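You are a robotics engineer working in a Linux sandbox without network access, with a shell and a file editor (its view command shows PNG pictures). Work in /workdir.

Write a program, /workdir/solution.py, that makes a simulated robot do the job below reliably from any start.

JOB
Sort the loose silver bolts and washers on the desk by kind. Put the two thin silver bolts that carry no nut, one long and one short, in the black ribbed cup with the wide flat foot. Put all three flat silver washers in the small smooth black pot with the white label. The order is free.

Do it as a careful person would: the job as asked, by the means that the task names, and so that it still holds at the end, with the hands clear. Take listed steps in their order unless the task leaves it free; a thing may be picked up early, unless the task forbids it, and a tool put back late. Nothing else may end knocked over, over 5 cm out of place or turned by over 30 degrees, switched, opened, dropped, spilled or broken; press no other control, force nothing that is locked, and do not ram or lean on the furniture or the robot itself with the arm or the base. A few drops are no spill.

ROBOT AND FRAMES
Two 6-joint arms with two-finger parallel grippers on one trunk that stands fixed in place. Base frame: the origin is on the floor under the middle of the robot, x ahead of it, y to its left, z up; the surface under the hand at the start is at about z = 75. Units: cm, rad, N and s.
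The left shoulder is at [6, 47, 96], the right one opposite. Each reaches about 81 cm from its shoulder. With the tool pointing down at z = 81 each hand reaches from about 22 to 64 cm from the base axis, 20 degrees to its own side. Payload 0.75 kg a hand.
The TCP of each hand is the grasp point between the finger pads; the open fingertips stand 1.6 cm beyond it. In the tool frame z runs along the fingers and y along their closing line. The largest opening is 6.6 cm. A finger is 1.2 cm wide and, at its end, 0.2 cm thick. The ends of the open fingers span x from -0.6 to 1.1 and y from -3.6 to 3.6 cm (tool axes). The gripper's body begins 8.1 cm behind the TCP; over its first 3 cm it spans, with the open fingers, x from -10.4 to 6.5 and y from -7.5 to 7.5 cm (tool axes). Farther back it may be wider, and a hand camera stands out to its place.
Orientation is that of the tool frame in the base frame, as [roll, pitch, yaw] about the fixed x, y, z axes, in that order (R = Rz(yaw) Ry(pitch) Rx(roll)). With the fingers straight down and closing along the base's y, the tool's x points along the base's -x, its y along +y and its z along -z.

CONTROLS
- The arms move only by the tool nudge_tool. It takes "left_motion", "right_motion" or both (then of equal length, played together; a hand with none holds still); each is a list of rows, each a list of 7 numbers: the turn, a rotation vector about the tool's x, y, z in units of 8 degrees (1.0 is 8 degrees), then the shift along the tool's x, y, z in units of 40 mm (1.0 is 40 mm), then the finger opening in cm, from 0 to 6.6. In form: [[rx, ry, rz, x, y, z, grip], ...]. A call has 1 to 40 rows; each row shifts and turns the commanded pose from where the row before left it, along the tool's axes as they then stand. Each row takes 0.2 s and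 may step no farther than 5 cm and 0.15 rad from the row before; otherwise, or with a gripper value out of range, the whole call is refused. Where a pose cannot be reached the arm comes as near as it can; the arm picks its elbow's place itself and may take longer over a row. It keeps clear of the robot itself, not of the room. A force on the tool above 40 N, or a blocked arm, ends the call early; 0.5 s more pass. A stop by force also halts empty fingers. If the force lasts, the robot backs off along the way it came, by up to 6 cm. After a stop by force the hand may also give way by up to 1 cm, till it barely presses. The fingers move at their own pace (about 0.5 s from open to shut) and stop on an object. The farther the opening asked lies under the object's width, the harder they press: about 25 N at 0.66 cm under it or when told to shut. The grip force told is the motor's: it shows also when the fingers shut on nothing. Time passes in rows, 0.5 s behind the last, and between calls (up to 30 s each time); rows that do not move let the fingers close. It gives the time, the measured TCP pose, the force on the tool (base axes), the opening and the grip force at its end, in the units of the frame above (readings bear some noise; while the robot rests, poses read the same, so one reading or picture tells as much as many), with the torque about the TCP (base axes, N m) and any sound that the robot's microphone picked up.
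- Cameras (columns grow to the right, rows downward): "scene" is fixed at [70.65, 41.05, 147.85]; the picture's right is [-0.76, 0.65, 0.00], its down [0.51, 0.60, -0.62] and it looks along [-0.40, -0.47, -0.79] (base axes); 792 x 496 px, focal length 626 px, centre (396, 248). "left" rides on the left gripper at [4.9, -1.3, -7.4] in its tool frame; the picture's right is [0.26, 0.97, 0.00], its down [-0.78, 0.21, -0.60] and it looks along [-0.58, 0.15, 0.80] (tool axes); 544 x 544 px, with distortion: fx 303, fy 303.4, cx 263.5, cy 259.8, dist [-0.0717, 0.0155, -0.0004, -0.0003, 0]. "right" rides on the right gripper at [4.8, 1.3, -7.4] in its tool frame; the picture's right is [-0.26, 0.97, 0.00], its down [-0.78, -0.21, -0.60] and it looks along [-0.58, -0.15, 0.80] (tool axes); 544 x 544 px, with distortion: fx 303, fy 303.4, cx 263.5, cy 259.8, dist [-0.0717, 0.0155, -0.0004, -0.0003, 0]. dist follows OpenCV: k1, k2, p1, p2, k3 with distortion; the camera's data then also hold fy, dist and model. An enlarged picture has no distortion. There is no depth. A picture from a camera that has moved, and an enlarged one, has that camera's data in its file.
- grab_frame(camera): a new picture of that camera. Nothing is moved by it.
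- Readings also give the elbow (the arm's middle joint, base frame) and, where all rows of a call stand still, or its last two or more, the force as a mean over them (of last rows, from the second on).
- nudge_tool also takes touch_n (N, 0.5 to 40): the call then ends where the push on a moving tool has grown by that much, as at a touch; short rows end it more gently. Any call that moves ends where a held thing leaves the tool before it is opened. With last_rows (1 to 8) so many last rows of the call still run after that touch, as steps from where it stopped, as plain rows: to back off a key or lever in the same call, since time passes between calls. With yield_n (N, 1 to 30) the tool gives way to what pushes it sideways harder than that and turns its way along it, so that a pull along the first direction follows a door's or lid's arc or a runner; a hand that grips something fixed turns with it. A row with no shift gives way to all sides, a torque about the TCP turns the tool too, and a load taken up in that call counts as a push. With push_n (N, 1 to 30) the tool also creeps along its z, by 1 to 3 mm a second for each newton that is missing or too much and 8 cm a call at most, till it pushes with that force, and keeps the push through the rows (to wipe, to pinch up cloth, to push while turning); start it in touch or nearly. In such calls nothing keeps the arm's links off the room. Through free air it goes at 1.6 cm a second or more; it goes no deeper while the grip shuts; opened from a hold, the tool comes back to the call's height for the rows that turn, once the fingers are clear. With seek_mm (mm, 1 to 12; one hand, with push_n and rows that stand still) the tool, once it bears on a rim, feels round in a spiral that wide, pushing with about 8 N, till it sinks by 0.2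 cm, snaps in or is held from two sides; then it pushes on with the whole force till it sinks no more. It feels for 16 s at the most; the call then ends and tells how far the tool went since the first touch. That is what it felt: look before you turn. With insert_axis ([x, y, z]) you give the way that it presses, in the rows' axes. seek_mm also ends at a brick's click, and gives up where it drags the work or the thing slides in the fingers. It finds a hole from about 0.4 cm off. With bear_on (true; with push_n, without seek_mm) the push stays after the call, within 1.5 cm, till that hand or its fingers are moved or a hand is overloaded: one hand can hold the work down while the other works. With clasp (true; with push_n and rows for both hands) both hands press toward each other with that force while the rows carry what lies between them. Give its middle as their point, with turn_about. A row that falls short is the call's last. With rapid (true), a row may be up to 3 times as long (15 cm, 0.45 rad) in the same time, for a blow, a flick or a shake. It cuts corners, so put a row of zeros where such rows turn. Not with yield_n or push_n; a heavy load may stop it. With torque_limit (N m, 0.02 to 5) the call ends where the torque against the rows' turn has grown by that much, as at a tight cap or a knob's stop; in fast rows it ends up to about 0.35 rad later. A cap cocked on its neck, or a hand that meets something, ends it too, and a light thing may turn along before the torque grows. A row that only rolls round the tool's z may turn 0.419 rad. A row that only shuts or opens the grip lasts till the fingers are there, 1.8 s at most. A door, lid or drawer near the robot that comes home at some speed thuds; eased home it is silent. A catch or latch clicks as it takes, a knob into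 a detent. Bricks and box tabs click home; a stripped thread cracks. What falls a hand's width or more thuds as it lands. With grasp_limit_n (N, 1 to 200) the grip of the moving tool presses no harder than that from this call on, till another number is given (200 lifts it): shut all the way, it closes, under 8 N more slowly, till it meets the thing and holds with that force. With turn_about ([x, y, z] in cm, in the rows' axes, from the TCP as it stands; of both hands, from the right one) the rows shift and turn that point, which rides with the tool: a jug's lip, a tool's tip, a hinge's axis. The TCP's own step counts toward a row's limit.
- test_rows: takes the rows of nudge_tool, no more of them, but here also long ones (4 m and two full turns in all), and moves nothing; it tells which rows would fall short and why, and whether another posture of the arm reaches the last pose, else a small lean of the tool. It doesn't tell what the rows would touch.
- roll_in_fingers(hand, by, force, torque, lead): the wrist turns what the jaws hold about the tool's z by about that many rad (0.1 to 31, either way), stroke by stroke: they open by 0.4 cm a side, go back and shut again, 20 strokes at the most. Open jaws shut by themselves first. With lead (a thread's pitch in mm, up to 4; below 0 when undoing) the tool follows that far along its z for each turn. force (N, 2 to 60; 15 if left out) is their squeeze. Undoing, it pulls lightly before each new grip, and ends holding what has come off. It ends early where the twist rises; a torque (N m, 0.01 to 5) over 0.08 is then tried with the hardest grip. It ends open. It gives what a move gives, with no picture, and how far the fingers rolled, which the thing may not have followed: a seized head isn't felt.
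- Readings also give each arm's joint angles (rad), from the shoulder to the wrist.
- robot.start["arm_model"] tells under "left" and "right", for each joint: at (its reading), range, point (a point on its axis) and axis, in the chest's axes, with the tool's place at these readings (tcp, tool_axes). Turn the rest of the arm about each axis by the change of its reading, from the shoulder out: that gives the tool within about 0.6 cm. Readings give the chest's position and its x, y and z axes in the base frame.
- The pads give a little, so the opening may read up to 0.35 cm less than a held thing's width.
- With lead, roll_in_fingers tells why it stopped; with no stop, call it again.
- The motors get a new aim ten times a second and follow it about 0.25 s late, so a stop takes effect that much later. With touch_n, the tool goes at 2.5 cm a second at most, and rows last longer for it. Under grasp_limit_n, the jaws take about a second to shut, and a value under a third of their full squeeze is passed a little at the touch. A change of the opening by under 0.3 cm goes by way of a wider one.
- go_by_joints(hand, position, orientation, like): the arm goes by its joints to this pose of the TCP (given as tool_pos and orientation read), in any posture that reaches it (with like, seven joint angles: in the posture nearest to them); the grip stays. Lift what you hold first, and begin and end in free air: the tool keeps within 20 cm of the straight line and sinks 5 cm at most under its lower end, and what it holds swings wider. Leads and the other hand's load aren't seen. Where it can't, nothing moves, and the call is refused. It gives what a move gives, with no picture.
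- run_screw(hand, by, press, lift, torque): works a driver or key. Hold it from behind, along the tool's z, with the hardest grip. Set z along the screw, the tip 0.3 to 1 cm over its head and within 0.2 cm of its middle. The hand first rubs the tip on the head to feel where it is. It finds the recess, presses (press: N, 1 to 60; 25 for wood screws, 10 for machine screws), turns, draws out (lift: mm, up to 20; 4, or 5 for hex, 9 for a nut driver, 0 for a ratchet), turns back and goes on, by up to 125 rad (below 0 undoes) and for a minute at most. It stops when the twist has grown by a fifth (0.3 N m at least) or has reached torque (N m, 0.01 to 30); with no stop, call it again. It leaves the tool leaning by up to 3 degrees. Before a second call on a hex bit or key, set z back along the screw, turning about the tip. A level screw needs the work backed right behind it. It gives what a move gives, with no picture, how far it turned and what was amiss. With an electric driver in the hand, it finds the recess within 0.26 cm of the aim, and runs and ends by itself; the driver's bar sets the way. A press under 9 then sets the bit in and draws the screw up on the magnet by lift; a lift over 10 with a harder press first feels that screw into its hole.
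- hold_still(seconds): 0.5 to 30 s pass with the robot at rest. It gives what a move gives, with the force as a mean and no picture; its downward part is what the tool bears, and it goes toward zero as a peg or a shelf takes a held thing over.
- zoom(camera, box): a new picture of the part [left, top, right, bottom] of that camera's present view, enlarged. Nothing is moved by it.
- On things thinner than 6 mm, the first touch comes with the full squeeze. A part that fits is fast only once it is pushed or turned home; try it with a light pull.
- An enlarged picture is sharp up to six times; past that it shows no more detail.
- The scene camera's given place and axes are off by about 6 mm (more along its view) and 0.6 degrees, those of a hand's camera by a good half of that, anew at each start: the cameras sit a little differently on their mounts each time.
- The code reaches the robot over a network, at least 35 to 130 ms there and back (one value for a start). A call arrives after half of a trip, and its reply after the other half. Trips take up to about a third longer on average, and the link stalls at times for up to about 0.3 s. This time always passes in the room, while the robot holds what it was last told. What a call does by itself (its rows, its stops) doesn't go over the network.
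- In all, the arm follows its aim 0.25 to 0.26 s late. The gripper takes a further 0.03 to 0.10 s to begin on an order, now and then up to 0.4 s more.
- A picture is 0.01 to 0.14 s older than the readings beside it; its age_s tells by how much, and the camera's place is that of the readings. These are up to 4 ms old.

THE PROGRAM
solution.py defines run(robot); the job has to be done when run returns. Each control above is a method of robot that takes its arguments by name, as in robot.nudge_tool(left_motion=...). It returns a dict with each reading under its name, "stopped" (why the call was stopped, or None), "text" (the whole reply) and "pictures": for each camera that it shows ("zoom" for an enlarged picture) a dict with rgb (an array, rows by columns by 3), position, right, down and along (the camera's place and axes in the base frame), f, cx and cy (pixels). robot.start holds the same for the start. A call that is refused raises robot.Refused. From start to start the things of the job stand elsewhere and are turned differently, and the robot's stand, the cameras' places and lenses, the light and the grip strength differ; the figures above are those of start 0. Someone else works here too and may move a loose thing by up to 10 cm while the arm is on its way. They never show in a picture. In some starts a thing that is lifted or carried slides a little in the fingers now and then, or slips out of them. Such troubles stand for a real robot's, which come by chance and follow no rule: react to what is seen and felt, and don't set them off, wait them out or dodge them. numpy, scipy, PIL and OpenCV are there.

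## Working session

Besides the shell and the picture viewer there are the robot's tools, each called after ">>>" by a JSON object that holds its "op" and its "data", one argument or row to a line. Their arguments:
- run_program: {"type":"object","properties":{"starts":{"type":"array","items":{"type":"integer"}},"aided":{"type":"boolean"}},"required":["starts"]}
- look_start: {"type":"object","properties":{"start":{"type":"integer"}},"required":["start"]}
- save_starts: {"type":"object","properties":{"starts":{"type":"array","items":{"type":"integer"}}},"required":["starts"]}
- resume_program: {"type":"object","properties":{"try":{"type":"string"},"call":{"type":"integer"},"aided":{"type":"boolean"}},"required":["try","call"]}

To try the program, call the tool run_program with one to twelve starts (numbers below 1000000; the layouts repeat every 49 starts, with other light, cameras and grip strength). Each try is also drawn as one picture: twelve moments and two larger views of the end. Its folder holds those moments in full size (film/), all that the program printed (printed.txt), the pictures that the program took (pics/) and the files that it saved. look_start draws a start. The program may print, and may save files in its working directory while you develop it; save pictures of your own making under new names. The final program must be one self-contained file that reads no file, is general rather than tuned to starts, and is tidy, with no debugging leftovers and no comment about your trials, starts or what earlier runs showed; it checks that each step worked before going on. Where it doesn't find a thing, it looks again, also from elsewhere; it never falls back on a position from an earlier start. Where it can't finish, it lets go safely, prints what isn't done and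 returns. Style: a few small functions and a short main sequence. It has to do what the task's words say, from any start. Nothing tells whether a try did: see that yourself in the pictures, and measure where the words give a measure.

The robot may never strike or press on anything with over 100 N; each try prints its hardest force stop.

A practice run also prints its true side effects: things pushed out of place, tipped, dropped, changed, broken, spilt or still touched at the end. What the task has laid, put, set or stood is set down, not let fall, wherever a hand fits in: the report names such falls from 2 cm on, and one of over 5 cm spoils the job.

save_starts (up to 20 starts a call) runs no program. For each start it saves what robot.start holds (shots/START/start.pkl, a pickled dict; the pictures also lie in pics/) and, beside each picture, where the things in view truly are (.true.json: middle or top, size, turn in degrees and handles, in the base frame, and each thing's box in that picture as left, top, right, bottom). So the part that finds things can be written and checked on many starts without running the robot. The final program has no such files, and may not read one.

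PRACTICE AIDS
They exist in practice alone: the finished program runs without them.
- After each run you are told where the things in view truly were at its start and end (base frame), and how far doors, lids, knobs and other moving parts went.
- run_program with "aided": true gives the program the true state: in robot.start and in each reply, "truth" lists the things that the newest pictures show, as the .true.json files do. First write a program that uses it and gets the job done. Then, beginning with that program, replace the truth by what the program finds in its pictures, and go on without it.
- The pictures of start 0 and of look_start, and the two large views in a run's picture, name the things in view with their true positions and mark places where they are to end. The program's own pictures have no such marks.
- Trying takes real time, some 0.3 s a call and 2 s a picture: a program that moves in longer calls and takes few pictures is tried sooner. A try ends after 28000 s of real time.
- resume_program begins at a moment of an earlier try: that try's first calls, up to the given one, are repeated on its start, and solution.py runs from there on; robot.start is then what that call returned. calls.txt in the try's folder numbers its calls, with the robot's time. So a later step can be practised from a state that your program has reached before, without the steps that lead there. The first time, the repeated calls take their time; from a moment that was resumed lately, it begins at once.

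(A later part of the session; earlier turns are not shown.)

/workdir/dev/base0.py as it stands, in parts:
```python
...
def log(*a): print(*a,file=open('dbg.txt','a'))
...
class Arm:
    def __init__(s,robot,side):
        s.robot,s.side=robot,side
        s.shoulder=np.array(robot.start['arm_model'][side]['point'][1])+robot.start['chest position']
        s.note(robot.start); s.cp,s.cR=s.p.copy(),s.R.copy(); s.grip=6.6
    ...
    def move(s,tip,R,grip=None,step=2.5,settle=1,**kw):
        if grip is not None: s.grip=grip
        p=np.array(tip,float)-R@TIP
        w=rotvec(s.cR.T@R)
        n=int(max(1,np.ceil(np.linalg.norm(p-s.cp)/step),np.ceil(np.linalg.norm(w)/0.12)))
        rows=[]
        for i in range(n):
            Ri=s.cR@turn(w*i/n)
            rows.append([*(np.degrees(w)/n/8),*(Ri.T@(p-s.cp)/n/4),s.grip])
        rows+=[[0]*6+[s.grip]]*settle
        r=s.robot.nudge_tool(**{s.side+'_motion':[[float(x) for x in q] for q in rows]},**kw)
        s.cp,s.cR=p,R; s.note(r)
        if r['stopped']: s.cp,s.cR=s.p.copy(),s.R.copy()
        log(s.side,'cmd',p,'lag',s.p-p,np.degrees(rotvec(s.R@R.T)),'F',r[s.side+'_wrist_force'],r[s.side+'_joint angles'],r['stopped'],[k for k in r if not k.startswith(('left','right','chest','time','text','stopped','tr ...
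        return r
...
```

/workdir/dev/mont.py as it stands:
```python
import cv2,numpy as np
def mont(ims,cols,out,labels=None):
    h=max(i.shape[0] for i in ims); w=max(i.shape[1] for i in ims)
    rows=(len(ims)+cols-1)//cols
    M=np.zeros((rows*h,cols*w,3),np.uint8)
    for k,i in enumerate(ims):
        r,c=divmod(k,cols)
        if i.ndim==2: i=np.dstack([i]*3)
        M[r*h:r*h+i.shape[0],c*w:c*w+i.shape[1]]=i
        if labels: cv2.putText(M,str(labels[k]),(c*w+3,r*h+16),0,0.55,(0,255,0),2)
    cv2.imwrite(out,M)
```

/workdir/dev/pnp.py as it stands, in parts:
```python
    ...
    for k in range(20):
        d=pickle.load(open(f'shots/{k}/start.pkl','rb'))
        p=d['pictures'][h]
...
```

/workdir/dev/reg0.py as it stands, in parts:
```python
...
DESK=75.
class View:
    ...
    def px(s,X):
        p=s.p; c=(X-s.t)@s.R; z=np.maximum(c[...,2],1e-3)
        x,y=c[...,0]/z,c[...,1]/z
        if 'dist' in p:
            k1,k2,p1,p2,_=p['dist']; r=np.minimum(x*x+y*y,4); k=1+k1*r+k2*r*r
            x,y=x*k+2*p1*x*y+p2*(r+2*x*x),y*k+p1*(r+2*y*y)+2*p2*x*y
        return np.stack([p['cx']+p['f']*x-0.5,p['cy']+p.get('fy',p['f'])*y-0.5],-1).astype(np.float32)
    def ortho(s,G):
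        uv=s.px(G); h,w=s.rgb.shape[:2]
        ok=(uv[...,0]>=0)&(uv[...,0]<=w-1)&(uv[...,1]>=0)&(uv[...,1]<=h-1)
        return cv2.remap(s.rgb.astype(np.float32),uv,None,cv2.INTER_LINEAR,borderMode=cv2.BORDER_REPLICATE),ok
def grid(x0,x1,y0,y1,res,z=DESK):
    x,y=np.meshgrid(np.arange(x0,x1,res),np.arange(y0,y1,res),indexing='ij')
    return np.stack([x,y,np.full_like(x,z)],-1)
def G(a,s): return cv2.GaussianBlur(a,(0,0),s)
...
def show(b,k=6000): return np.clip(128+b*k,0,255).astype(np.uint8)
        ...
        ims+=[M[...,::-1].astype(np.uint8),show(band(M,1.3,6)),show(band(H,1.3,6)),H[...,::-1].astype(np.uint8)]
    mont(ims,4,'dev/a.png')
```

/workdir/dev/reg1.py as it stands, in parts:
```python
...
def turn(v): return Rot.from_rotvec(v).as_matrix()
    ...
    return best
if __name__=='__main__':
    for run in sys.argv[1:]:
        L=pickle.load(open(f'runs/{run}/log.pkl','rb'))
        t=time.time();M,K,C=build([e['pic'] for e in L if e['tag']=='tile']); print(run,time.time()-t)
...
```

View /workdir/dev/b.png

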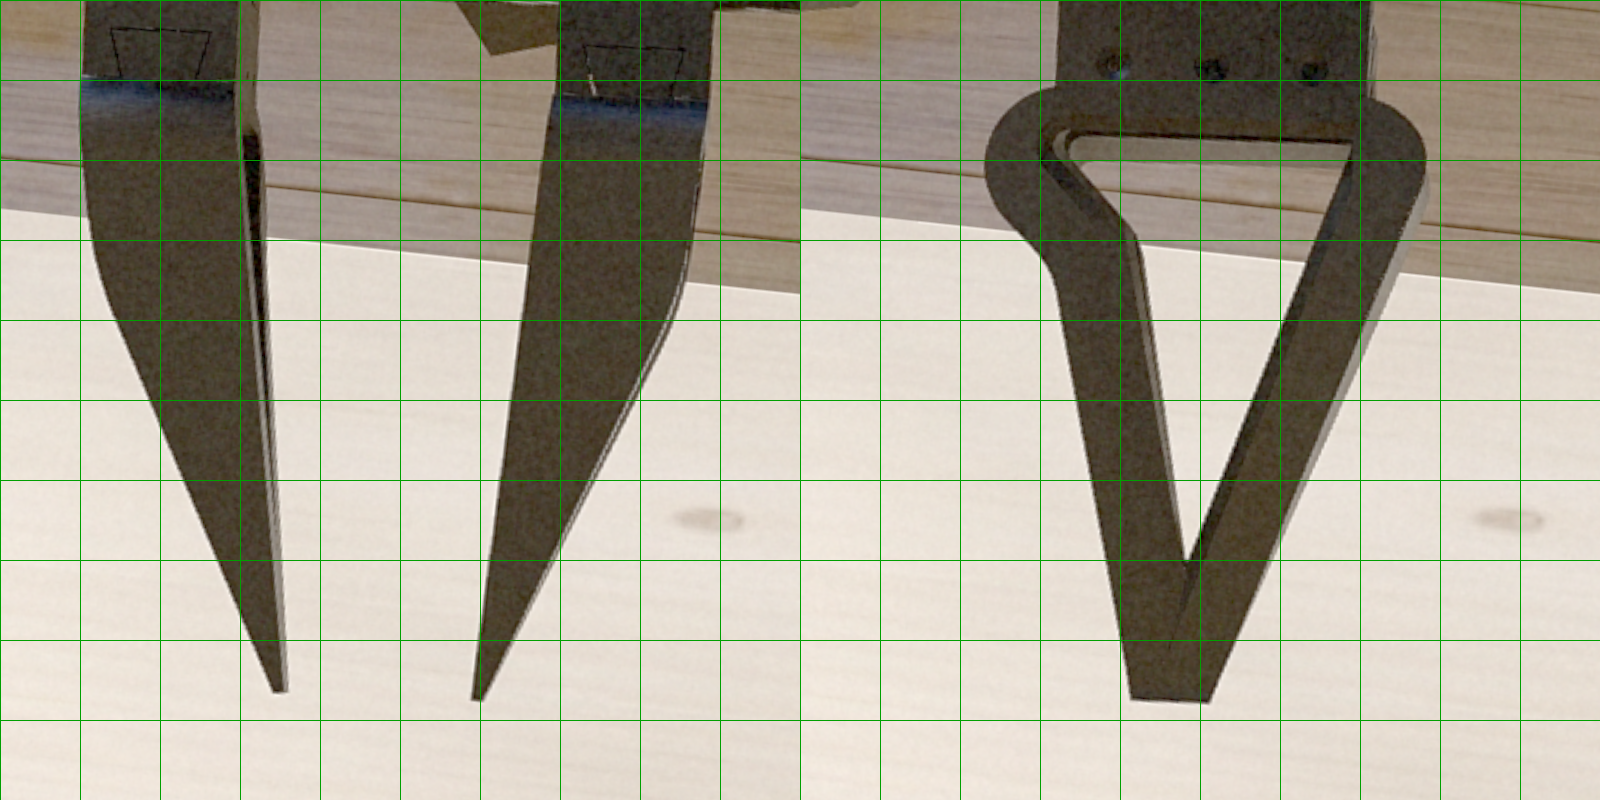

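```bash
cd /workdir; cat > dev/shape0.py <<'E'
from reg1 import *
from scipy.optimize import minimize
def ring(r,z,n=48):
    a=np.arange(n)*2*np.pi/n
    return np.c_[r*np.cos(a),r*np.sin(a),np.full(n,z)]
def solid(*rz,n=48): return np.vstack([ring(r,z,n) for r,z in rz])
def washer(D,d,t): return [[solid((D/2,0),(D/2,t))],[solid((d/2,t))]]
def bolt(L):
    tilt=np.arctan(0.2/L)
    lay=lambda P:(P[:,[2,0,1]]@turn([0,tilt,0]).T)+[0.2-L/2,0,0.5]
    return [[lay(solid((0.575,-0.4),(0.575,0),n=6)),lay(solid((0.29,0),(0.29,L),n=16))]]
SH={'w6':washer(1.8,.64,.16),'w8':washer(2.4,.84,.2),'bs':bolt(2.0),'bl':bolt(3.0),
    'pot':[[solid((1.9,0),(2.4,0.4),(2.6,1.2),(2.75,3.5))]],'cup':[[solid((3.55,0),(3.55,0.3)),solid((2.95,0.3),(2.9,2.4))]]}
def edges(im,ok,blur=1.0,k=0.012):
    l=G(np.log(im+20),blur)
    gy,gx=cv2.Sobel(l,cv2.CV_32F,1,0,scale=1/8),cv2.Sobel(l,cv2.CV_32F,0,1,scale=1/8)
    n=(gx*gx+gy*gy).mean(-1)+k*k
    ok=cv2.erode(ok.astype(np.uint8),np.ones((5,5),np.uint8))
    return np.dstack([(gx*gx-gy*gy).mean(-1)/n*ok,(2*gx*gy).mean(-1)/n*ok])
def stencil(shape,at,yaw,eye,cell):
    R=turn([0,0,yaw]); e=eye-at
    flat=[[ (e[:2]+((P@R.T)[:,:2]-e[:2])*(e[2]/(e[2]-P[:,2:])))/cell for P in layer] for layer in shape]
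    A=np.vstack([p for l in flat for p in l]); lo=np.floor(A.min(0)).astype(int)-4; n=np.ceil(A.max(0)).astype(int)+5-lo
    T=np.zeros((*n,2),np.float32)
    for layer in flat:
        m=np.zeros(n*4,np.uint8)
        for p in layer: cv2.fillConvexPoly(m,cv2.convexHull(np.rint(((p-lo)[:,::-1]*4+1.5)*16).astype(np.int32)),255,shift=4)
        m=G(cv2.resize(m,None,fx=.25,fy=.25,interpolation=cv2.INTER_AREA).astype(np.float32),0.6)
        gy,gx=cv2.Sobel(m,cv2.CV_32F,1,0),cv2.Sobel(m,cv2.CV_32F,0,1)
        T+=np.dstack([gx*gx-gy*gy,2*gx*gy])/(np.hypot(gx,gy)[...,None]+1e-3)
    return T/np.hypot(T[...,0],T[...,1]).sum(),lo
def match(view,shape,at,reach,yaws,cell,pad,**kw):
    r=int(reach/cell); h=r+int(pad/cell)
    a=np.arange(-h,h+1)*cell
    g=np.stack(np.meshgrid(at[0]+a,at[1]+a,[at[2]],indexing='ij'),-1)[:,:,0]
    im,ok=view.ortho(g); E=edges(im,ok,**kw)
    best=(-1,)
    for y in yaws:
        T,lo=stencil(shape,at,y,view.t,cell)
        i,j=h-r+lo
        S=cv2.matchTemplate(E[i:i+2*r+T.shape[0],j:j+2*r+T.shape[1]],T,cv2.TM_CCORR)
        _,s,_,(v,u)=cv2.minMaxLoc(S)
        if s>best[0]: best=(s,at+np.array([u-r,v-r,0])*cell,y)
    return best
def draw(view,shape,at,yaw,half,n=200):
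    cell=2*half/n; a=(np.arange(n)-n//2)*cell
    g=np.stack(np.meshgrid(at[0]+a,at[1]+a,[at[2]],indexing='ij'),-1)[:,:,0]
    im=np.pad(view.ortho(g)[0][...,::-1],((n,n),(n,n),(0,0)))
    T,lo=stencil(shape,at,yaw,view.t,cell); m=np.hypot(T[...,0],T[...,1]); m=(m/m.max())[...,None]**4*0.6
    i,j=lo+n//2+n; s=im[i:i+m.shape[0],j:j+m.shape[1]]; s[:]=s*(1-m)+m*np.array([0,0,255])
    return im[n:-n,n:-n].astype(np.uint8)
KEY={'long six':'bl','short six':'bs','eight-millimetre washer':'w8','six-millimetre washer':'w6','pot':'pot','cap':'cup'}
def key(n): return next((v for k,v in KEY.items() if k in n),None)
def things(e):
    T=e['truth']; return T['things'] if isinstance(T,dict) else T
def find(v,k,at,reach=2.5):
    big=k in('pot','cup')
    yaws=np.radians(np.arange(0,360,10)) if k[0]=='b' else [0]
    s,at,y=match(v,SH[k],at,reach,yaws,0.05,22 if big else 4)
    s0=s
    s,at,y=match(v,SH[k],at,0.3,y+np.radians(np.arange(-6,7,2)) if k[0]=='b' else [0],0.05 if big else 0.025,22 if big else 4)
    return s0,s,at,y
if __name__=='__main__':
    ims=[];lab=[]
    for run in sorted(glob.glob('runs/00[34]*')):
        L=pickle.load(open(f'{run}/log.pkl','rb'))
        T=[t for t in pickle.load(open(f'{run}/log.pkl','rb'))[2]['truth'] if key(t['name'])]
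        row=[]
        for e in L:
            if e['tag'].startswith('obj'):
                k=key(e['tag']); v=View(e['pic'])
                t=min([t for t in T if key(t['name'])==k],key=lambda t:np.linalg.norm(v.px(np.array(t['centre']))-[396,248]))
                s0,s,at,y=find(v,k,np.array([*t['centre'][:2],DESK]))
                ims.append(draw(v,SH[k],at,y,8 if k in('pot','cup') else 2.6,160)); lab.append('%.2f %.2f %d'%(s0,s,(np.degrees(y)-t['yaw']+90)%180-90 if k[0]=='b' else 0))
    mont(ims,7,'dev/a.png',lab)
E
time python3 dev/shape0.py
```

```text
real	0m18.517s
user	0m16.527s
sys	0m1.181s
```

View /workdir/dev/a.png

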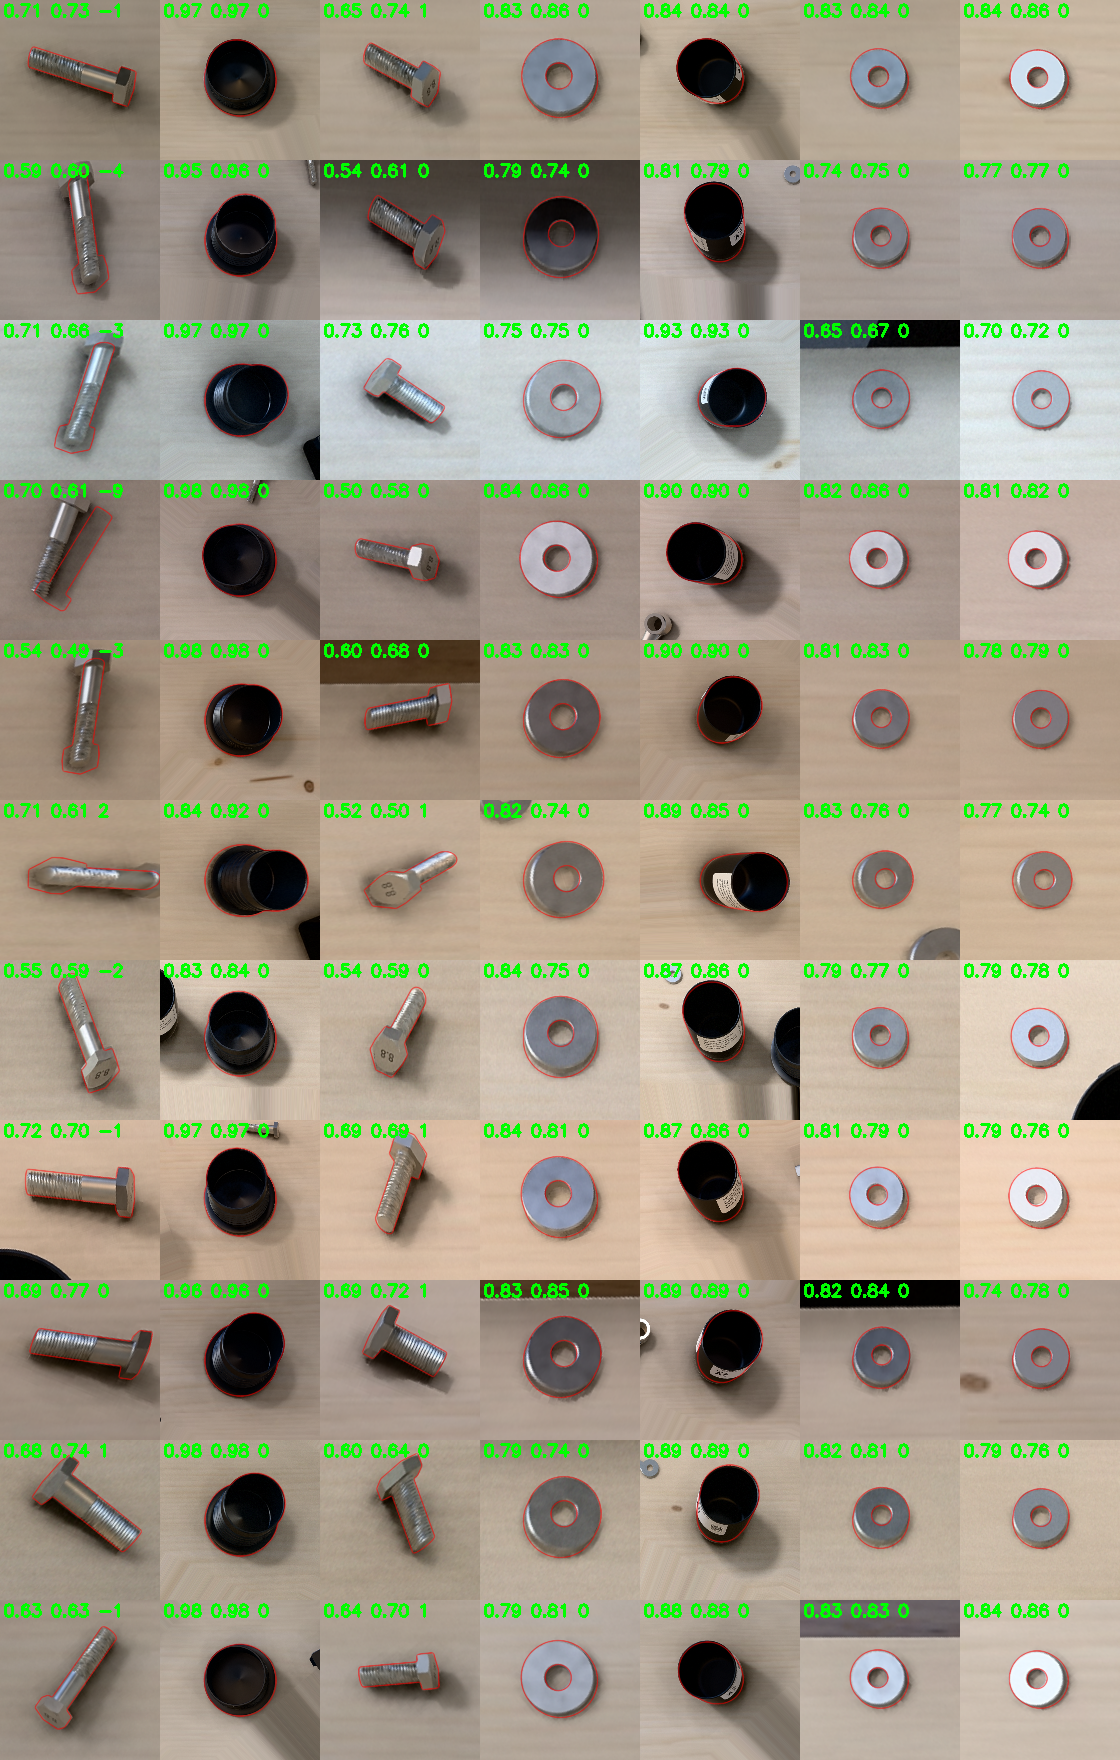

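```bash
cd /workdir; cat > dev/shape1.py <<'E'
from shape0 import *
def odd(im,ok,cell):
    l=np.log(im+20)
    c=G(l[...,2]-l[...,0],0.05/cell)
    s=c[::8,::8]; 
    from scipy.ndimage import median_filter
    bg=cv2.resize(median_filter(s,int(4/cell/8)),c.shape[::-1])
    y=l.mean(-1)
    hf=np.sqrt(G((G(y,0.7)-G(y,1.5))**2,0.05/cell))
    return c-bg,hf
if __name__=='__main__':
    ims=[]
    for run in sorted(glob.glob('runs/00[34]*')):
        L=pickle.load(open(f'{run}/log.pkl','rb'))
        T=[t for t in L[2]['truth'] if key(t['name'])]
        for e in L:
            if e['tag'].split()[0] in('obj','lowz') and 'bolt' in e['tag']:
                k=key(e['tag']); v=View(e['pic'])
                c=[t for t in T if key(t['name'])==k][0]['centre']
                g=grid(c[0]-3.5,c[0]+3.5,c[1]-3.5,c[1]+3.5,0.05)
                im,ok=v.ortho(g); a,b=odd(im,ok,0.05)
                ims+=[im[...,::-1].astype(np.uint8),show(a,600),np.clip(b*8000,0,255).astype(np.uint8)]
    mont(ims,12,'dev/a.png')
E
time python3 dev/shape1.py
```

```text
real	0m1.685s
user	0m1.370s
sys	0m0.448s
```

View /workdir/dev/a.png

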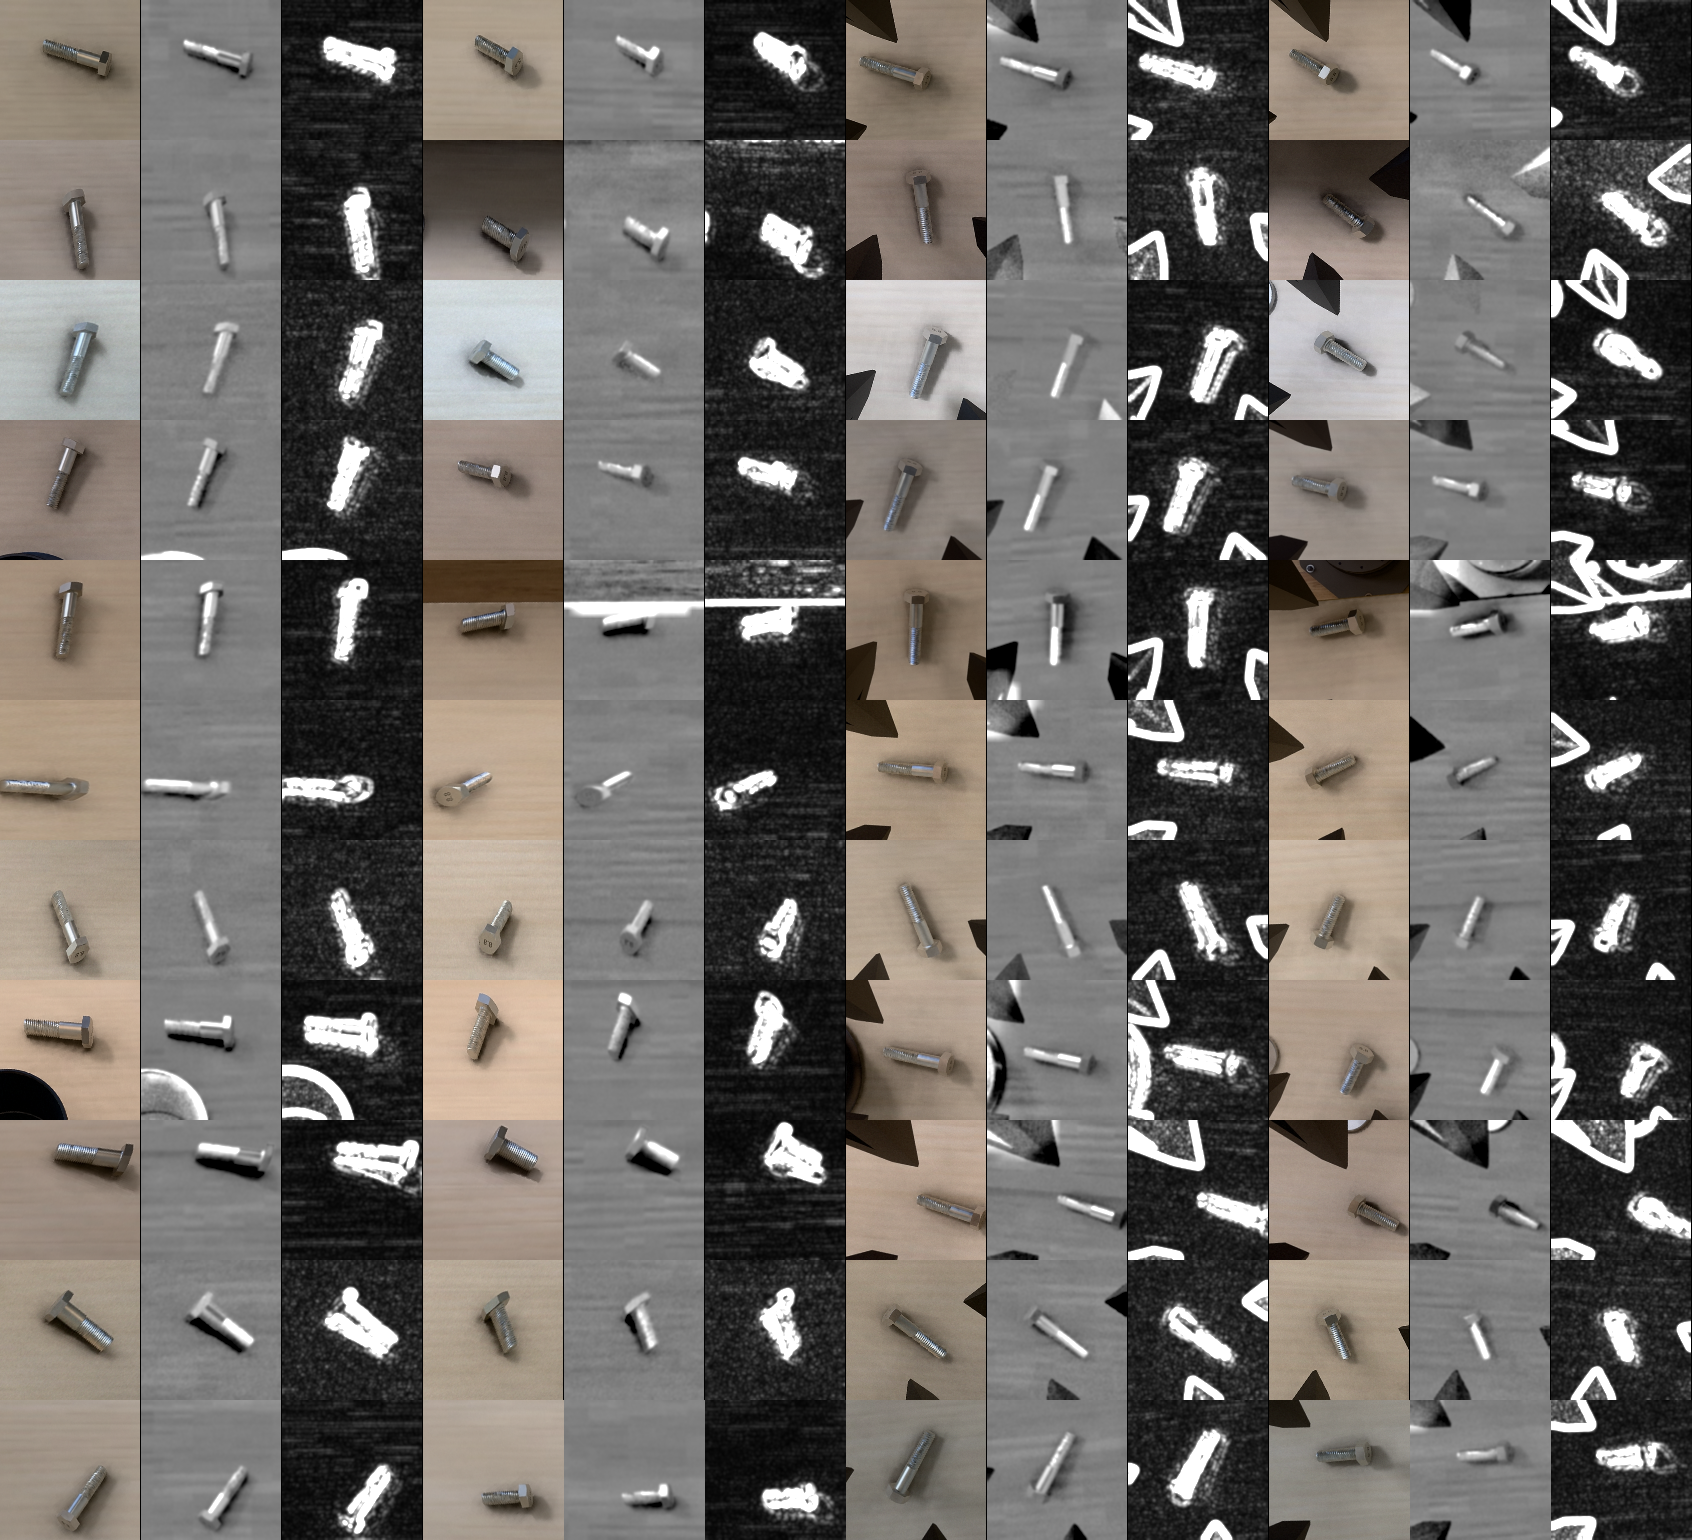

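```bash
cd /workdir; cat > dev/lag.py <<'E'
from reg0 import *
import re
def jac(m,q):
    R=np.eye(3);t=np.zeros(3);ax=[]
    for a,p,q0,qq in zip(m['axis'],m['point'],m['at'],q):
        a=np.array(a);p=np.array(p)
        ax.append((R@a,R@p+t)); r=Rot.from_rotvec(a*(qq-q0)).as_matrix()
        t=t+R@(p-r@p);R=R@r
    tcp=R@m['tcp']+t
    return tcp,np.array([np.r_[np.cross(a,tcp-p),a] for a,p in ax]).T
for k in (3,8):
    st=pickle.load(open(f'shots/{k}/start.pkl','rb'))
    prev={h:np.array(st[h+'_joint angles']) for h in('left','right')}
    for l in open(f'runs/004_start{k}/dbg.txt'):
        h=l.split()[0]; v=[np.array(x.replace(',',' ').split(),float) for x in re.findall(r'\[([-\d\. ,e]+)\]',l)]
        if h!='right': continue
        tcp,J=jac(st['arm_model'][h],v[4])
        lq=np.linalg.pinv(J)@np.r_[v[1],np.radians(v[2])]
        i=[0,1,3,4,5,6]
        print(k,'dq',np.round((v[4]-prev[h])[i]*1000).astype(int),'lag',np.round(lq[i]*1000).astype(int),'fk',tcp+[0,0,96]-v[0]-v[1]); prev[h]=v[4]
A=[];b=[]
for k,u,v in((14,790,190),(3,631,116),(6,599,96),(5,626,102),(10,507,63)):
    V=View(pickle.load(open(f'shots/{k}/start.pkl','rb'))['pictures']['scene'])
    d=V.R@[(u-396)/V.p['f'],(v-248)/V.p['f'],1];d/=np.linalg.norm(d);P=np.eye(3)-np.outer(d,d);A.append(P);b.append(P@V.t)
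print(np.linalg.lstsq(np.vstack(A),np.hstack(b))[:2])
E
python3 dev/lag.py
```

```text
3 dq [ 260 -553  621   -3  -82 -231] lag [ -4   7   2  -4 -11   4] fk [-0.06  0.01  0.03]
3 dq [-371  269 -182    3  -89 -578] lag [  0 -17  15   1  -3   4] fk [-0.02  0.01 -0.02]
3 dq [ 464  759 -755   -7 -271 -101] lag [ -2 -11  10  -6   0   4] fk [-0.02 -0.02 -0.06]
3 dq [  0 134  -2   0 -94  -5] lag [-1 -4  3 -8  4  1] fk [0.02 0.02 0.02]
3 dq [  2 -90  -5   0  91   2] lag [ 0 34  2 -7 -4  1] fk [-0.04 -0.02 -0.05]
3 dq [ -98 -363  609    5    7   -2] lag [ 3 28 -9 -2 -3  1] fk [-0.01  0.01 -0.01]
3 dq [   0   92   61   -1 -183    2] lag [  2 -12  -3  -2  -1   0] fk [-0.06  0.    0.01]
3 dq [  0 -96 -38   1 179  -2] lag [ 3 25 12 -2 -7  1] fk [-0.03 -0.03 -0.05]
3 dq [-409  283 -576    9  257   -2] lag [  4 -13  12   7  -6  -1] fk [-0.02 -0.04 -0.05]
3 dq [   0   91   69    0 -169    0] lag [  3 -18   5   7  -3  -1] fk [-0.03 -0.02 -0.02]
3 dq [ -3 -47 -66   0 164   0] lag [ 0 33 11  7 -9 -1] fk [-0.04 -0.02 -0.07]
3 dq [ -35   78  -49    3 -791   -3] lag [  4 -11  14   8   4  -2] fk [-0.03  0.    0.02]
3 dq [ -2  77  -2   2 -72  -5] lag [ 2 -9  5 11  7 -8] fk [ 0.05 -0.    0.05]
3 dq [  0 -25 -10   4  69  -2] lag [  2  43  -2  18   4 -15] fk [ 0.02 -0.01  0.03]
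3 dq [  74 -857  745  -14  806  106] lag [ -6  19  -5   2 -10  -8] fk [-0.01 -0.   -0.02]
3 dq [ 373 -308  197   -4  101  576] lag [-7  2 -2 -3 -6 -5] fk [ 0.02  0.   -0.02]
8 dq [ 236 -684  693   -7  -16 -258] lag [  3  13 -10  -7   2  10] fk [-0.    0.01  0.03]
8 dq [-374  260 -177    5  -96 -580] lag [  4 -18   8   0   3   6] fk [0.03 0.01 0.04]
8 dq [ 229  747 -747   -1 -174 -101] lag [ -1 -13   7  -3  -1   9] fk [-0.06  0.11  0.04]
8 dq [  0 134   0   1 -88  -9] lag [ -1 -12   8  -1  -1  -2] fk [-0.05  0.05  0.02]
8 dq [  0 -82 -14  -1 100   0] lag [  0  44 -15  -3  17  -2] fk [-0.04  0.08  0.1 ]
8 dq [   7 -384  662   -2 -124    4] lag [-1 24  1 -6 -4  3] fk [-0.03  0.01  0.03]
8 dq [   3   96   52    0 -189    3] lag [  2 -14  -3  -7   0   6] fk [-0.    0.06  0.04]
8 dq [  0 -96 -43   0 189   0] lag [ 2 25  9 -6 -3  6] fk [-0.02  0.01  0.03]
8 dq [-454    7  -75   10   30  -14] lag [-1 -5 -4  4  2 -8] fk [-0.03 -0.02  0.01]
8 dq [   0  131   38    0 -175    0] lag [  1  -6 -21   4  12  -7] fk [-0.   -0.07 -0.01]
8 dq [  0 -92 -33   0 173   2] lag [-1 32  2  6 -1 -8] fk [-0.01 -0.03 -0.05]
8 dq [ 238  358 -588   -5 -447    2] lag [ -2 -15   9  -2   7  -2] fk [-0.01 -0.02 -0.08]
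8 dq [  2  76  -4  -2 -63   0] lag [ -1 -14   6  -4   3  -1] fk [-0.05  0.06 -0.02]
8 dq [  0 -22  -5   4  58   0] lag [-1 40  0  1  3 -5] fk [-0.01  0.07 -0.01]
8 dq [ -27 -841  749   -5  700  104] lag [ 4 13  0 -3 -8 -2] fk [ 0.05 -0.02 -0.03]
8 dq [ 374 -294  195   -2   99  582] lag [ 1 11  0 -5 -7  4] fk [-0.02 -0.03  0.01]
(array([16.82, 60.38, 82.94]), array([8.23]))
```

```bash
cd /workdir; cat > dev/vis.py <<'E'
"""Sort the two loose bolts into the ribbed cup and the three washers into the pot.

The scene camera maps the desk's wood grain and finds the things by their outlines.
The arm's readings are too rough for parts this small, so each hand matches its own
picture to that map to learn where its fingertips truly are. Lengths are in cm.
"""
from collections import Counter, namedtuple
from functools import cached_property
from itertools import product

import cv2
import numpy as np
from scipy.ndimage import map_coordinates
from scipy.optimize import least_squares
from scipy.spatial.transform import Rotation

DESK = 75.0
WORK_AREA = np.array([[18.0, -42.0], [74.0, 42.0]])
MAP_AREA = np.array([[14.0, -56.0], [90.0, 56.0]])
MAP_CELL = 0.05

Thing = namedtuple("Thing", "kind place yaw score", defaults=(0.0, 0.0))


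# ---------------------------------------------------------------- geometry

def turn(vector):
    return Rotation.from_rotvec(vector).as_matrix()


def frame(axes, origin):
    return np.block([[axes, np.reshape(origin, (3, 1))], [np.zeros(3), 1.0]])


def offset(pose, change):
    """The pose turned in place by change[:3] and shifted by change[3:], in base axes."""
    return frame(turn(change[:3]) @ pose[:3, :3], pose[:3, 3] + change[3:])


def between(start, end):
    """The change for which offset(start, change) is end."""
    spin = Rotation.from_matrix(end[:3, :3] @ start[:3, :3].T).as_rotvec()
    return np.r_[spin, end[:3, 3] - start[:3, 3]]


def transform(pose, points):
    return points @ pose[:3, :3].T + pose[:3, 3]


# ---------------------------------------------------------------- shapes

def turned(*profile, sides=40):
    """Corners of a convex body of revolution, from (radius, height) pairs."""
    angles = np.arange(sides) * 2 * np.pi / sides
    return np.array([[r * np.cos(a), r * np.sin(a), z] for r, z in profile for a in angles])


# pieces: convex bodies; hole: an inner outline; weights: of outline, greyness, detail and
# darkness within the outline, then of the last three around it; sure: the least score.
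Kind = namedtuple("Kind", "pieces hole weights sure")


def washer(radius, bore, height):
    return Kind([turned((radius, 0), (radius, height))], turned((bore, height)),
                (0.8, 0.2, 0, 0, -0.2, -0.2, -0.5), 0.45)


def bolt(length):
    lying = frame(turn([0, 0.2 / length, 0])[:, [1, 2, 0]], [0.2 - length / 2, 0, 0.5])
    head, shank = turned((0.575, -0.4), (0.575, 0), sides=6), turned((0.29, 0), (0.29, length), sides=16)
    return Kind([transform(lying, head), transform(lying, shank)], None,
                (0.6, 0.35, 0.3, -0.4, -0.35, -0.3, -0.3), 0.45)


def vessel(*pieces):
    return Kind(pieces, None, (0.7, 0, 0, 0.3, 0, 0, -0.3), 0.45)


def finger(side, length):
    """Corners of a finger's last stretch, from the middle of its tip's gripping edge."""
    return np.array([[x, side * y, -s] for s in (0, length)
                     for x in (-0.49 - 0.4 * s, 0.49 + 0.21 * s) for y in (0.09 * s, 0.13 + 0.465 * s)])


KINDS = {
    "small washer": washer(0.9, 0.32, 0.16),
    "large washer": washer(1.2, 0.42, 0.2),
    "short bolt": bolt(2.0),
    "long bolt": bolt(3.0),
    "pot": vessel(turned((1.9, 0), (2.4, 0.4), (2.6, 1.2), (2.75, 3.5))),
    "cup": vessel(turned((3.55, 0), (3.55, 0.3)), turned((2.95, 0.3), (2.9, 2.4))),
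}


# ---------------------------------------------------------------- pictures

def blur(image, sigma):
    return cv2.GaussianBlur(image.astype(np.float32), (0, 0), sigma)


def grow(mask, radius):
    size = 2 * int(round(radius)) + 1
    return cv2.dilate(mask.astype(np.uint8), cv2.getStructuringElement(cv2.MORPH_ELLIPSE, (size, size))) > 0


def local_mean(image, mask, size):
    """The mean of the masked pixels around each pixel."""
    weight = mask.astype(np.float32)
    box = lambda a: cv2.blur(cv2.blur(a, (size, size)), (size, size))
    return (box(image * weight) + 1e-3 * np.median(image[mask])) / (box(weight) + 1e-3)


class View:
    """A picture with its camera's pose."""

    def __init__(self, picture, pose=None):
        self.picture, self.rgb = picture, picture["rgb"].astype(np.float32)
        given = frame(np.c_[picture["right"], picture["down"], picture["along"]], picture["position"])
        self.pose = given if pose is None else pose
        self.focal = np.array([picture["f"], picture.get("fy", picture["f"])])
        self.centre = np.array([picture["cx"], picture["cy"]]) - 0.5
        self.size = np.array(self.rgb.shape[1::-1])
        self.hidden = np.zeros(self.rgb.shape[:2], bool)

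    @property
    def eye(self):
        return self.pose[:3, 3]

    def _bulge(self, xy):
        k1, k2 = self.picture.get("dist", (0, 0))[:2]
        r2 = np.minimum((xy ** 2).sum(-1, keepdims=True), 4)
        return 1 + k1 * r2 + k2 * r2 ** 2

    def pixels(self, points):
        seen = (points - self.eye) @ self.pose[:3, :3]
        xy = seen[..., :2] / np.maximum(seen[..., 2:], 0.05)
        return self.centre + self.focal * xy * self._bulge(xy)

    def rays(self, pixels):
        xy = bent = (pixels - self.centre) / self.focal
        for _ in range(5):
            xy = bent / self._bulge(xy)
        return xy @ self.pose[:3, :2].T + self.pose[:3, 2]

    def on_desk(self, rays):
        return self.eye + rays * (DESK - self.eye[2]) / np.minimum(rays[..., 2:], -1e-3)

    def shows(self, pixels):
        return ((pixels >= 0) & (pixels <= self.size - 1)).all(-1)

    @cached_property
    def cues(self):
        """Per pixel: edge direction (two channels), greyness against the wood, detail, darkness."""
        log = np.log(self.rgb + 20)
        light = log.mean(-1)
        detail = np.sqrt(blur((blur(light, 0.7) - blur(light, 1.5)) ** 2, 1))
        bright = light >= np.percentile(light, 90) - 0.7
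        noise = np.median(detail[bright]) + 3e-4
        wood = bright & (detail < 2 * noise)
        du, dv = (cv2.Sobel(blur(log, 1), cv2.CV_32F, *order, scale=1 / 8) for order in ((1, 0), (0, 1)))
        power = (du ** 2 + dv ** 2).mean(-1)
        power += 6 * np.median(power[wood]) + 0.007 ** 2
        blue = blur(log[..., 2] - log[..., 0], 1)
        dark = np.clip((local_mean(light, wood, 71) - light - 0.7) / 0.4, 0, 1)
        grey = np.clip((blue - local_mean(blue, wood, 71) - 0.015) / 0.06, 0, 1) * (1 - dark)
        cues = np.dstack([(du ** 2 - dv ** 2).mean(-1) / power, (2 * du * dv).mean(-1) / power,
                          grey, np.clip((detail / noise - 2) / 4, 0, 1), dark])
        return (cues * ~self.hidden[..., None]).astype(np.float32)


def crop(image, corner, size):
    """The part of the image from corner (column, row) on, with zeros beyond its border."""
    return cv2.warpAffine(image, np.c_[np.eye(2), -np.asarray(corner, float)], tuple(map(int, size)),
                          flags=cv2.INTER_NEAREST)


def silhouette(pieces, size):
    """A smooth mask of convex pieces given in pixels."""
    mask = np.zeros(4 * size[::-1], np.uint8)
    for piece in pieces:
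        cv2.fillConvexPoly(mask, cv2.convexHull(np.rint(4 * piece + 1.5).astype(np.int32)), 255)
    return cv2.resize(mask, None, fx=0.25, fy=0.25, interpolation=cv2.INTER_AREA) / 255


def stencil(view, kind, pose):
    """What the cues should look like for this kind at this pose, and the corner where it applies."""
    pieces = [view.pixels(transform(pose, piece)).clip(-view.size / 2, 1.5 * view.size) for piece in kind.pieces]
    scale = min(view.focal[0] / np.linalg.norm(pose[:3, 3] - view.eye), 60)
    gap, band = 2 + 0.1 * scale, 3 + 0.45 * scale
    corner = np.floor(np.vstack(pieces).min(0) - band).astype(int)
    size = np.ceil(np.vstack(pieces).max(0) + band).astype(int) + 1 - corner
    body = silhouette([piece - corner for piece in pieces], size)
    away = cv2.distanceTransform((body < 0.5).astype(np.uint8), cv2.DIST_L2, 3)
    around = (away > gap) & (away < band)
    if kind.hole is not None:
        body -= silhouette([view.pixels(transform(pose, kind.hole)) - corner], size)
    dv, du = np.gradient(blur(body, 0.6))
    slope = np.hypot(du, dv) + 1e-9
    outline = [kind.weights[0] * part / slope / slope.sum() for part in (du ** 2 - dv ** 2, 2 * du * dv)]
    areas = [inner * body / (body.sum() + 1e-9) + outer * around / (around.sum() + 1e-9)
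             for inner, outer in zip(kind.weights[1:4], kind.weights[4:])]
    return np.dstack(outline + areas).astype(np.float32), corner


def slide(view, kind, pose, reach):
    """Scores of the kind's stencil at all shifts up to reach pixels; the middle one is no shift."""
    pattern, corner = stencil(view, kind, pose)
    cues = crop(view.cues, corner - reach, np.array(pattern.shape[1::-1]) + 2 * reach)
    return sum(cv2.matchTemplate(cues[..., i], pattern[..., i], cv2.TM_CCORR)
               for i in range(pattern.shape[2]) if pattern[..., i].any())


def match(view, kind, pose, reach):
    """The best score within reach pixels of the pose, and the ray to the origin's place there."""
    _, score, _, peak = cv2.minMaxLoc(slide(view, kind, pose, reach))
    return score, view.rays(view.pixels(pose[:3, 3]) + peak - reach)


def refit(view, thing, reach, swing=0.3):
    """The thing fitted to the picture within reach of its place and swing of its yaw."""
    for step in (0.15, 0.04, 0.02):
        pixels = int(reach * view.focal[0] / np.linalg.norm(thing.place - view.eye)) + 2
        yaws = thing.yaw + np.arange(-swing, swing + 1e-6, step) if "bolt" in thing.kind else [0.0]
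        fits = [(*match(view, KINDS[thing.kind], frame(turn([0, 0, yaw]), thing.place), pixels), yaw) for yaw in yaws]
        score, ray, yaw = max(fits, key=lambda fit: fit[0])
        thing, reach, swing = Thing(thing.kind, view.on_desk(ray), yaw, score), min(reach, 0.6), step
    return thing


def within(area, points, margin=0.0):
    return ((points[..., :2] >= area[0] - margin) & (points[..., :2] <= area[1] + margin)).all(-1)


def search(view, names, reach):
    """All things of these kinds in the picture, looked for in blocks of twice reach pixels."""
    found = []
    for pixel in product(*(range(reach, extent + reach, 2 * reach) for extent in view.size)):
        place = view.on_desk(view.rays(np.array(pixel)))
        busy = crop(view.cues[..., 3], np.array(pixel) - reach, [2 * reach] * 2).sum() > 20
        if not busy or not within(WORK_AREA, place, 10):
            continue
        for name in names:
            yaws = np.radians(np.arange(0, 360, 15)) if "bolt" in name else [0.0]
            scores = np.array([slide(view, KINDS[name], frame(turn([0, 0, yaw]), place), reach) for yaw in yaws])
            best = scores.max(0)
            peaks = (best > 0.7 * KINDS[name].sure) & (best == cv2.dilate(best, np.ones((25, 25))))
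            for row, column in np.argwhere(peaks):
                spot = view.on_desk(view.rays(np.array([column, row]) + pixel - reach))
                if within(WORK_AREA, spot):
                    yaw = yaws[scores[:, row, column].argmax()]
                    found += [refit(view, Thing(name, spot, yaw + flip), 1.0, 0.15) for flip in yaws[::12]]
    return found
E
cat > dev/ev1.py <<'E'
import sys,pickle,glob,time
from vis import *
from mont import mont
np.set_printoptions(precision=2,suppress=True,linewidth=200)
KEY={'long six':'long bolt','short six':'short bolt','eight-millimetre washer':'large washer','six-millimetre washer':'small washer','pot':'pot','cap':'cup'}
def key(n): return next((v for k,v in KEY.items() if k in n),None)
PARTS=list(KINDS)[:4]
def nms(f,r=1.5):
    out=[]
    for t in sorted(f,key=lambda t:-t.score):
        if all(np.linalg.norm(t.place-o.place)>r for o in out): out.append(t)
    return out
def draw(v,t,n=150,half=None):
    K=KINDS[t.kind];P=frame(turn([0,0,t.yaw]),t.place)
    A=v.pixels(transform(P,np.vstack(K.pieces))); c=(A.min(0)+A.max(0))/2; h=half or (A.max(0)-A.min(0)).max()*0.75
    s=n/2/h
    im=cv2.warpAffine(v.rgb[...,::-1].astype(np.uint8),np.c_[np.eye(2)*s,n/2-s*c],(n,n),flags=cv2.INTER_CUBIC)
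    for p in K.pieces: cv2.polylines(im,[cv2.convexHull(np.int32(((v.pixels(transform(P,p))-c)*s+n/2)*16))],True,(0,0,255),1,shift=4)
    return im
if __name__=='__main__':
    ims=[];lab=[]
    for run in sorted(glob.glob('runs/00[34]*')):
        L=pickle.load(open(f'{run}/log.pkl','rb')); T=L[2]['truth']; t0=time.time()
        f=[]
        for e in L:
            if e['tag']=='tile': f+=search(View(e['pic']),PARTS,66)
        f=nms(f)+nms(search(View(L[2]['pic']),['pot','cup'],33),3)
        good=[];bad=[]
        for t in f:
            m=min(T,key=lambda q:np.linalg.norm(q['centre'][:2]-t.place[:2])-(key(q['name'])==t.kind)); d=np.linalg.norm(m['centre'][:2]-t.place[:2])
            nm=''.join(w[0] for w in t.kind.split())
            if d<3 and key(m['name'])==t.kind: good.append('%s %.2f'%(nm,t.score)+(' (%d)'%((np.degrees(t.yaw)-m['yaw']+90)%360-90) if 'bolt' in t.kind else ''))
            else: bad.append('%s %.2f %s'%(nm,t.score,t.place[:2].round()))
        print(run[5:],'%.0fs'%(time.time()-t0),len(good),', '.join(good),'\n      BAD',', '.join(sorted(bad,key=lambda s:-float(s.split()[1]))[:5]))
E
python3 dev/ev1.py
```

```text
003_start1 59s 6 sw 0.83, lw 0.83, sw 0.82, sb 0.75 (0), c 0.96, p 0.78 
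      BAD lb 0.74 [ 58. -20.], lb 0.68 [ 64. -24.], sb 0.67 [ 54. -37.], lb 0.62 [ 66. -25.], lb 0.62 [ 61. -22.]
003_start2 49s 7 sw 0.78, lb 0.71 (2), lw 0.69, sb 0.57 (0), sw 0.53, c 0.92, p 0.74 
      BAD lb 0.64 [ 54. -19.], sb 0.58 [ 49. -35.], lb 0.44 [ 19. -24.], lb 0.42 [19.  9.], sb 0.42 [ 52. -19.]
003_start9 30s 7 lb 0.86 (2), sb 0.74 (1), sw 0.70, lw 0.68, sw 0.67, c 0.93, p 0.87 
      BAD lb 0.63 [59. -6.], lb 0.47 [ 23. -24.], lb 0.43 [ 23. -22.], c 0.43 [59. 33.], p 0.41 [61. 28.]
004_start0 65s 7 lw 0.86, sw 0.84, sw 0.82, lb 0.77 (0), sb 0.71 (0), c 0.96, p 0.77 
      BAD sb 0.70 [ 58. -33.], c 0.57 [ 67. -40.], lb 0.53 [ 66. -17.], sb 0.52 [ 65. -40.], lb 0.51 [23. -1.]
004_start12 41s 7 lw 0.82, sw 0.81, lb 0.75 (0), sb 0.62 (2), sw 0.61, c 0.94, p 0.91 
      BAD lb 0.56 [58. -9.], lb 0.46 [ 23. -18.], lb 0.45 [22. 34.], lb 0.44 [ 23. -24.], c 0.44 [58. 41.]
004_start13 39s 7 lb 0.84 (-1), lw 0.83, sw 0.82, sw 0.82, sb 0.59 (1), c 0.91, p 0.86 
      BAD lb 0.65 [ 62. -23.], lb 0.53 [ 59. -22.], lb 0.51 [ 57. -21.], lb 0.50 [22.  5.], lb 0.50 [ 60. -22.]
004_start14 36s 7 lw 0.81, sw 0.79, lb 0.71 (-2), sw 0.67, sb 0.53 (1), c 0.82, p 0.76 
      BAD sb 0.57 [ 58. -35.], sb 0.53 [ 63. -19.], p 0.39 [27. -4.], sw 0.38 [ 61. -18.], p 0.38 [27.  3.]
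004_start17 50s 5 sw 0.84, sw 0.84, sb 0.76 (1), c 0.94, p 0.84 
      BAD sb 0.64 [37.  9.], lb 0.64 [ 48. -38.], lb 0.63 [ 56. -22.], lb 0.60 [ 60. -24.], lb 0.58 [ 58. -23.]
004_start3 40s 7 sw 0.78, sb 0.77 (2), lw 0.74, sw 0.73, lb 0.67 (-1), c 0.95, p 0.82 
      BAD lb 0.62 [ 58. -10.], sb 0.55 [ 53. -25.], lb 0.51 [ 62. -12.], c 0.48 [50. 40.], sw 0.46 [55. -8.]
004_start7 36s 7 lb 0.82 (2), sb 0.82 (2), sw 0.81, lw 0.79, sw 0.66, c 0.92, p 0.80 
      BAD sb 0.48 [ 47. -19.], lb 0.46 [ 23. -38.], p 0.46 [52. 28.], p 0.44 [59. 32.], lb 0.43 [ 24. -31.]
004_start8 67s 7 sw 0.82, lw 0.80, lb 0.79 (0), sb 0.74 (0), sw 0.53, c 0.96, p 0.84 
      BAD lb 0.70 [ 65. -14.], lb 0.68 [ 71. -18.], sb 0.65 [ 61. -31.], lb 0.63 [ 69. -16.], lb 0.63 [ 73. -19.]
```

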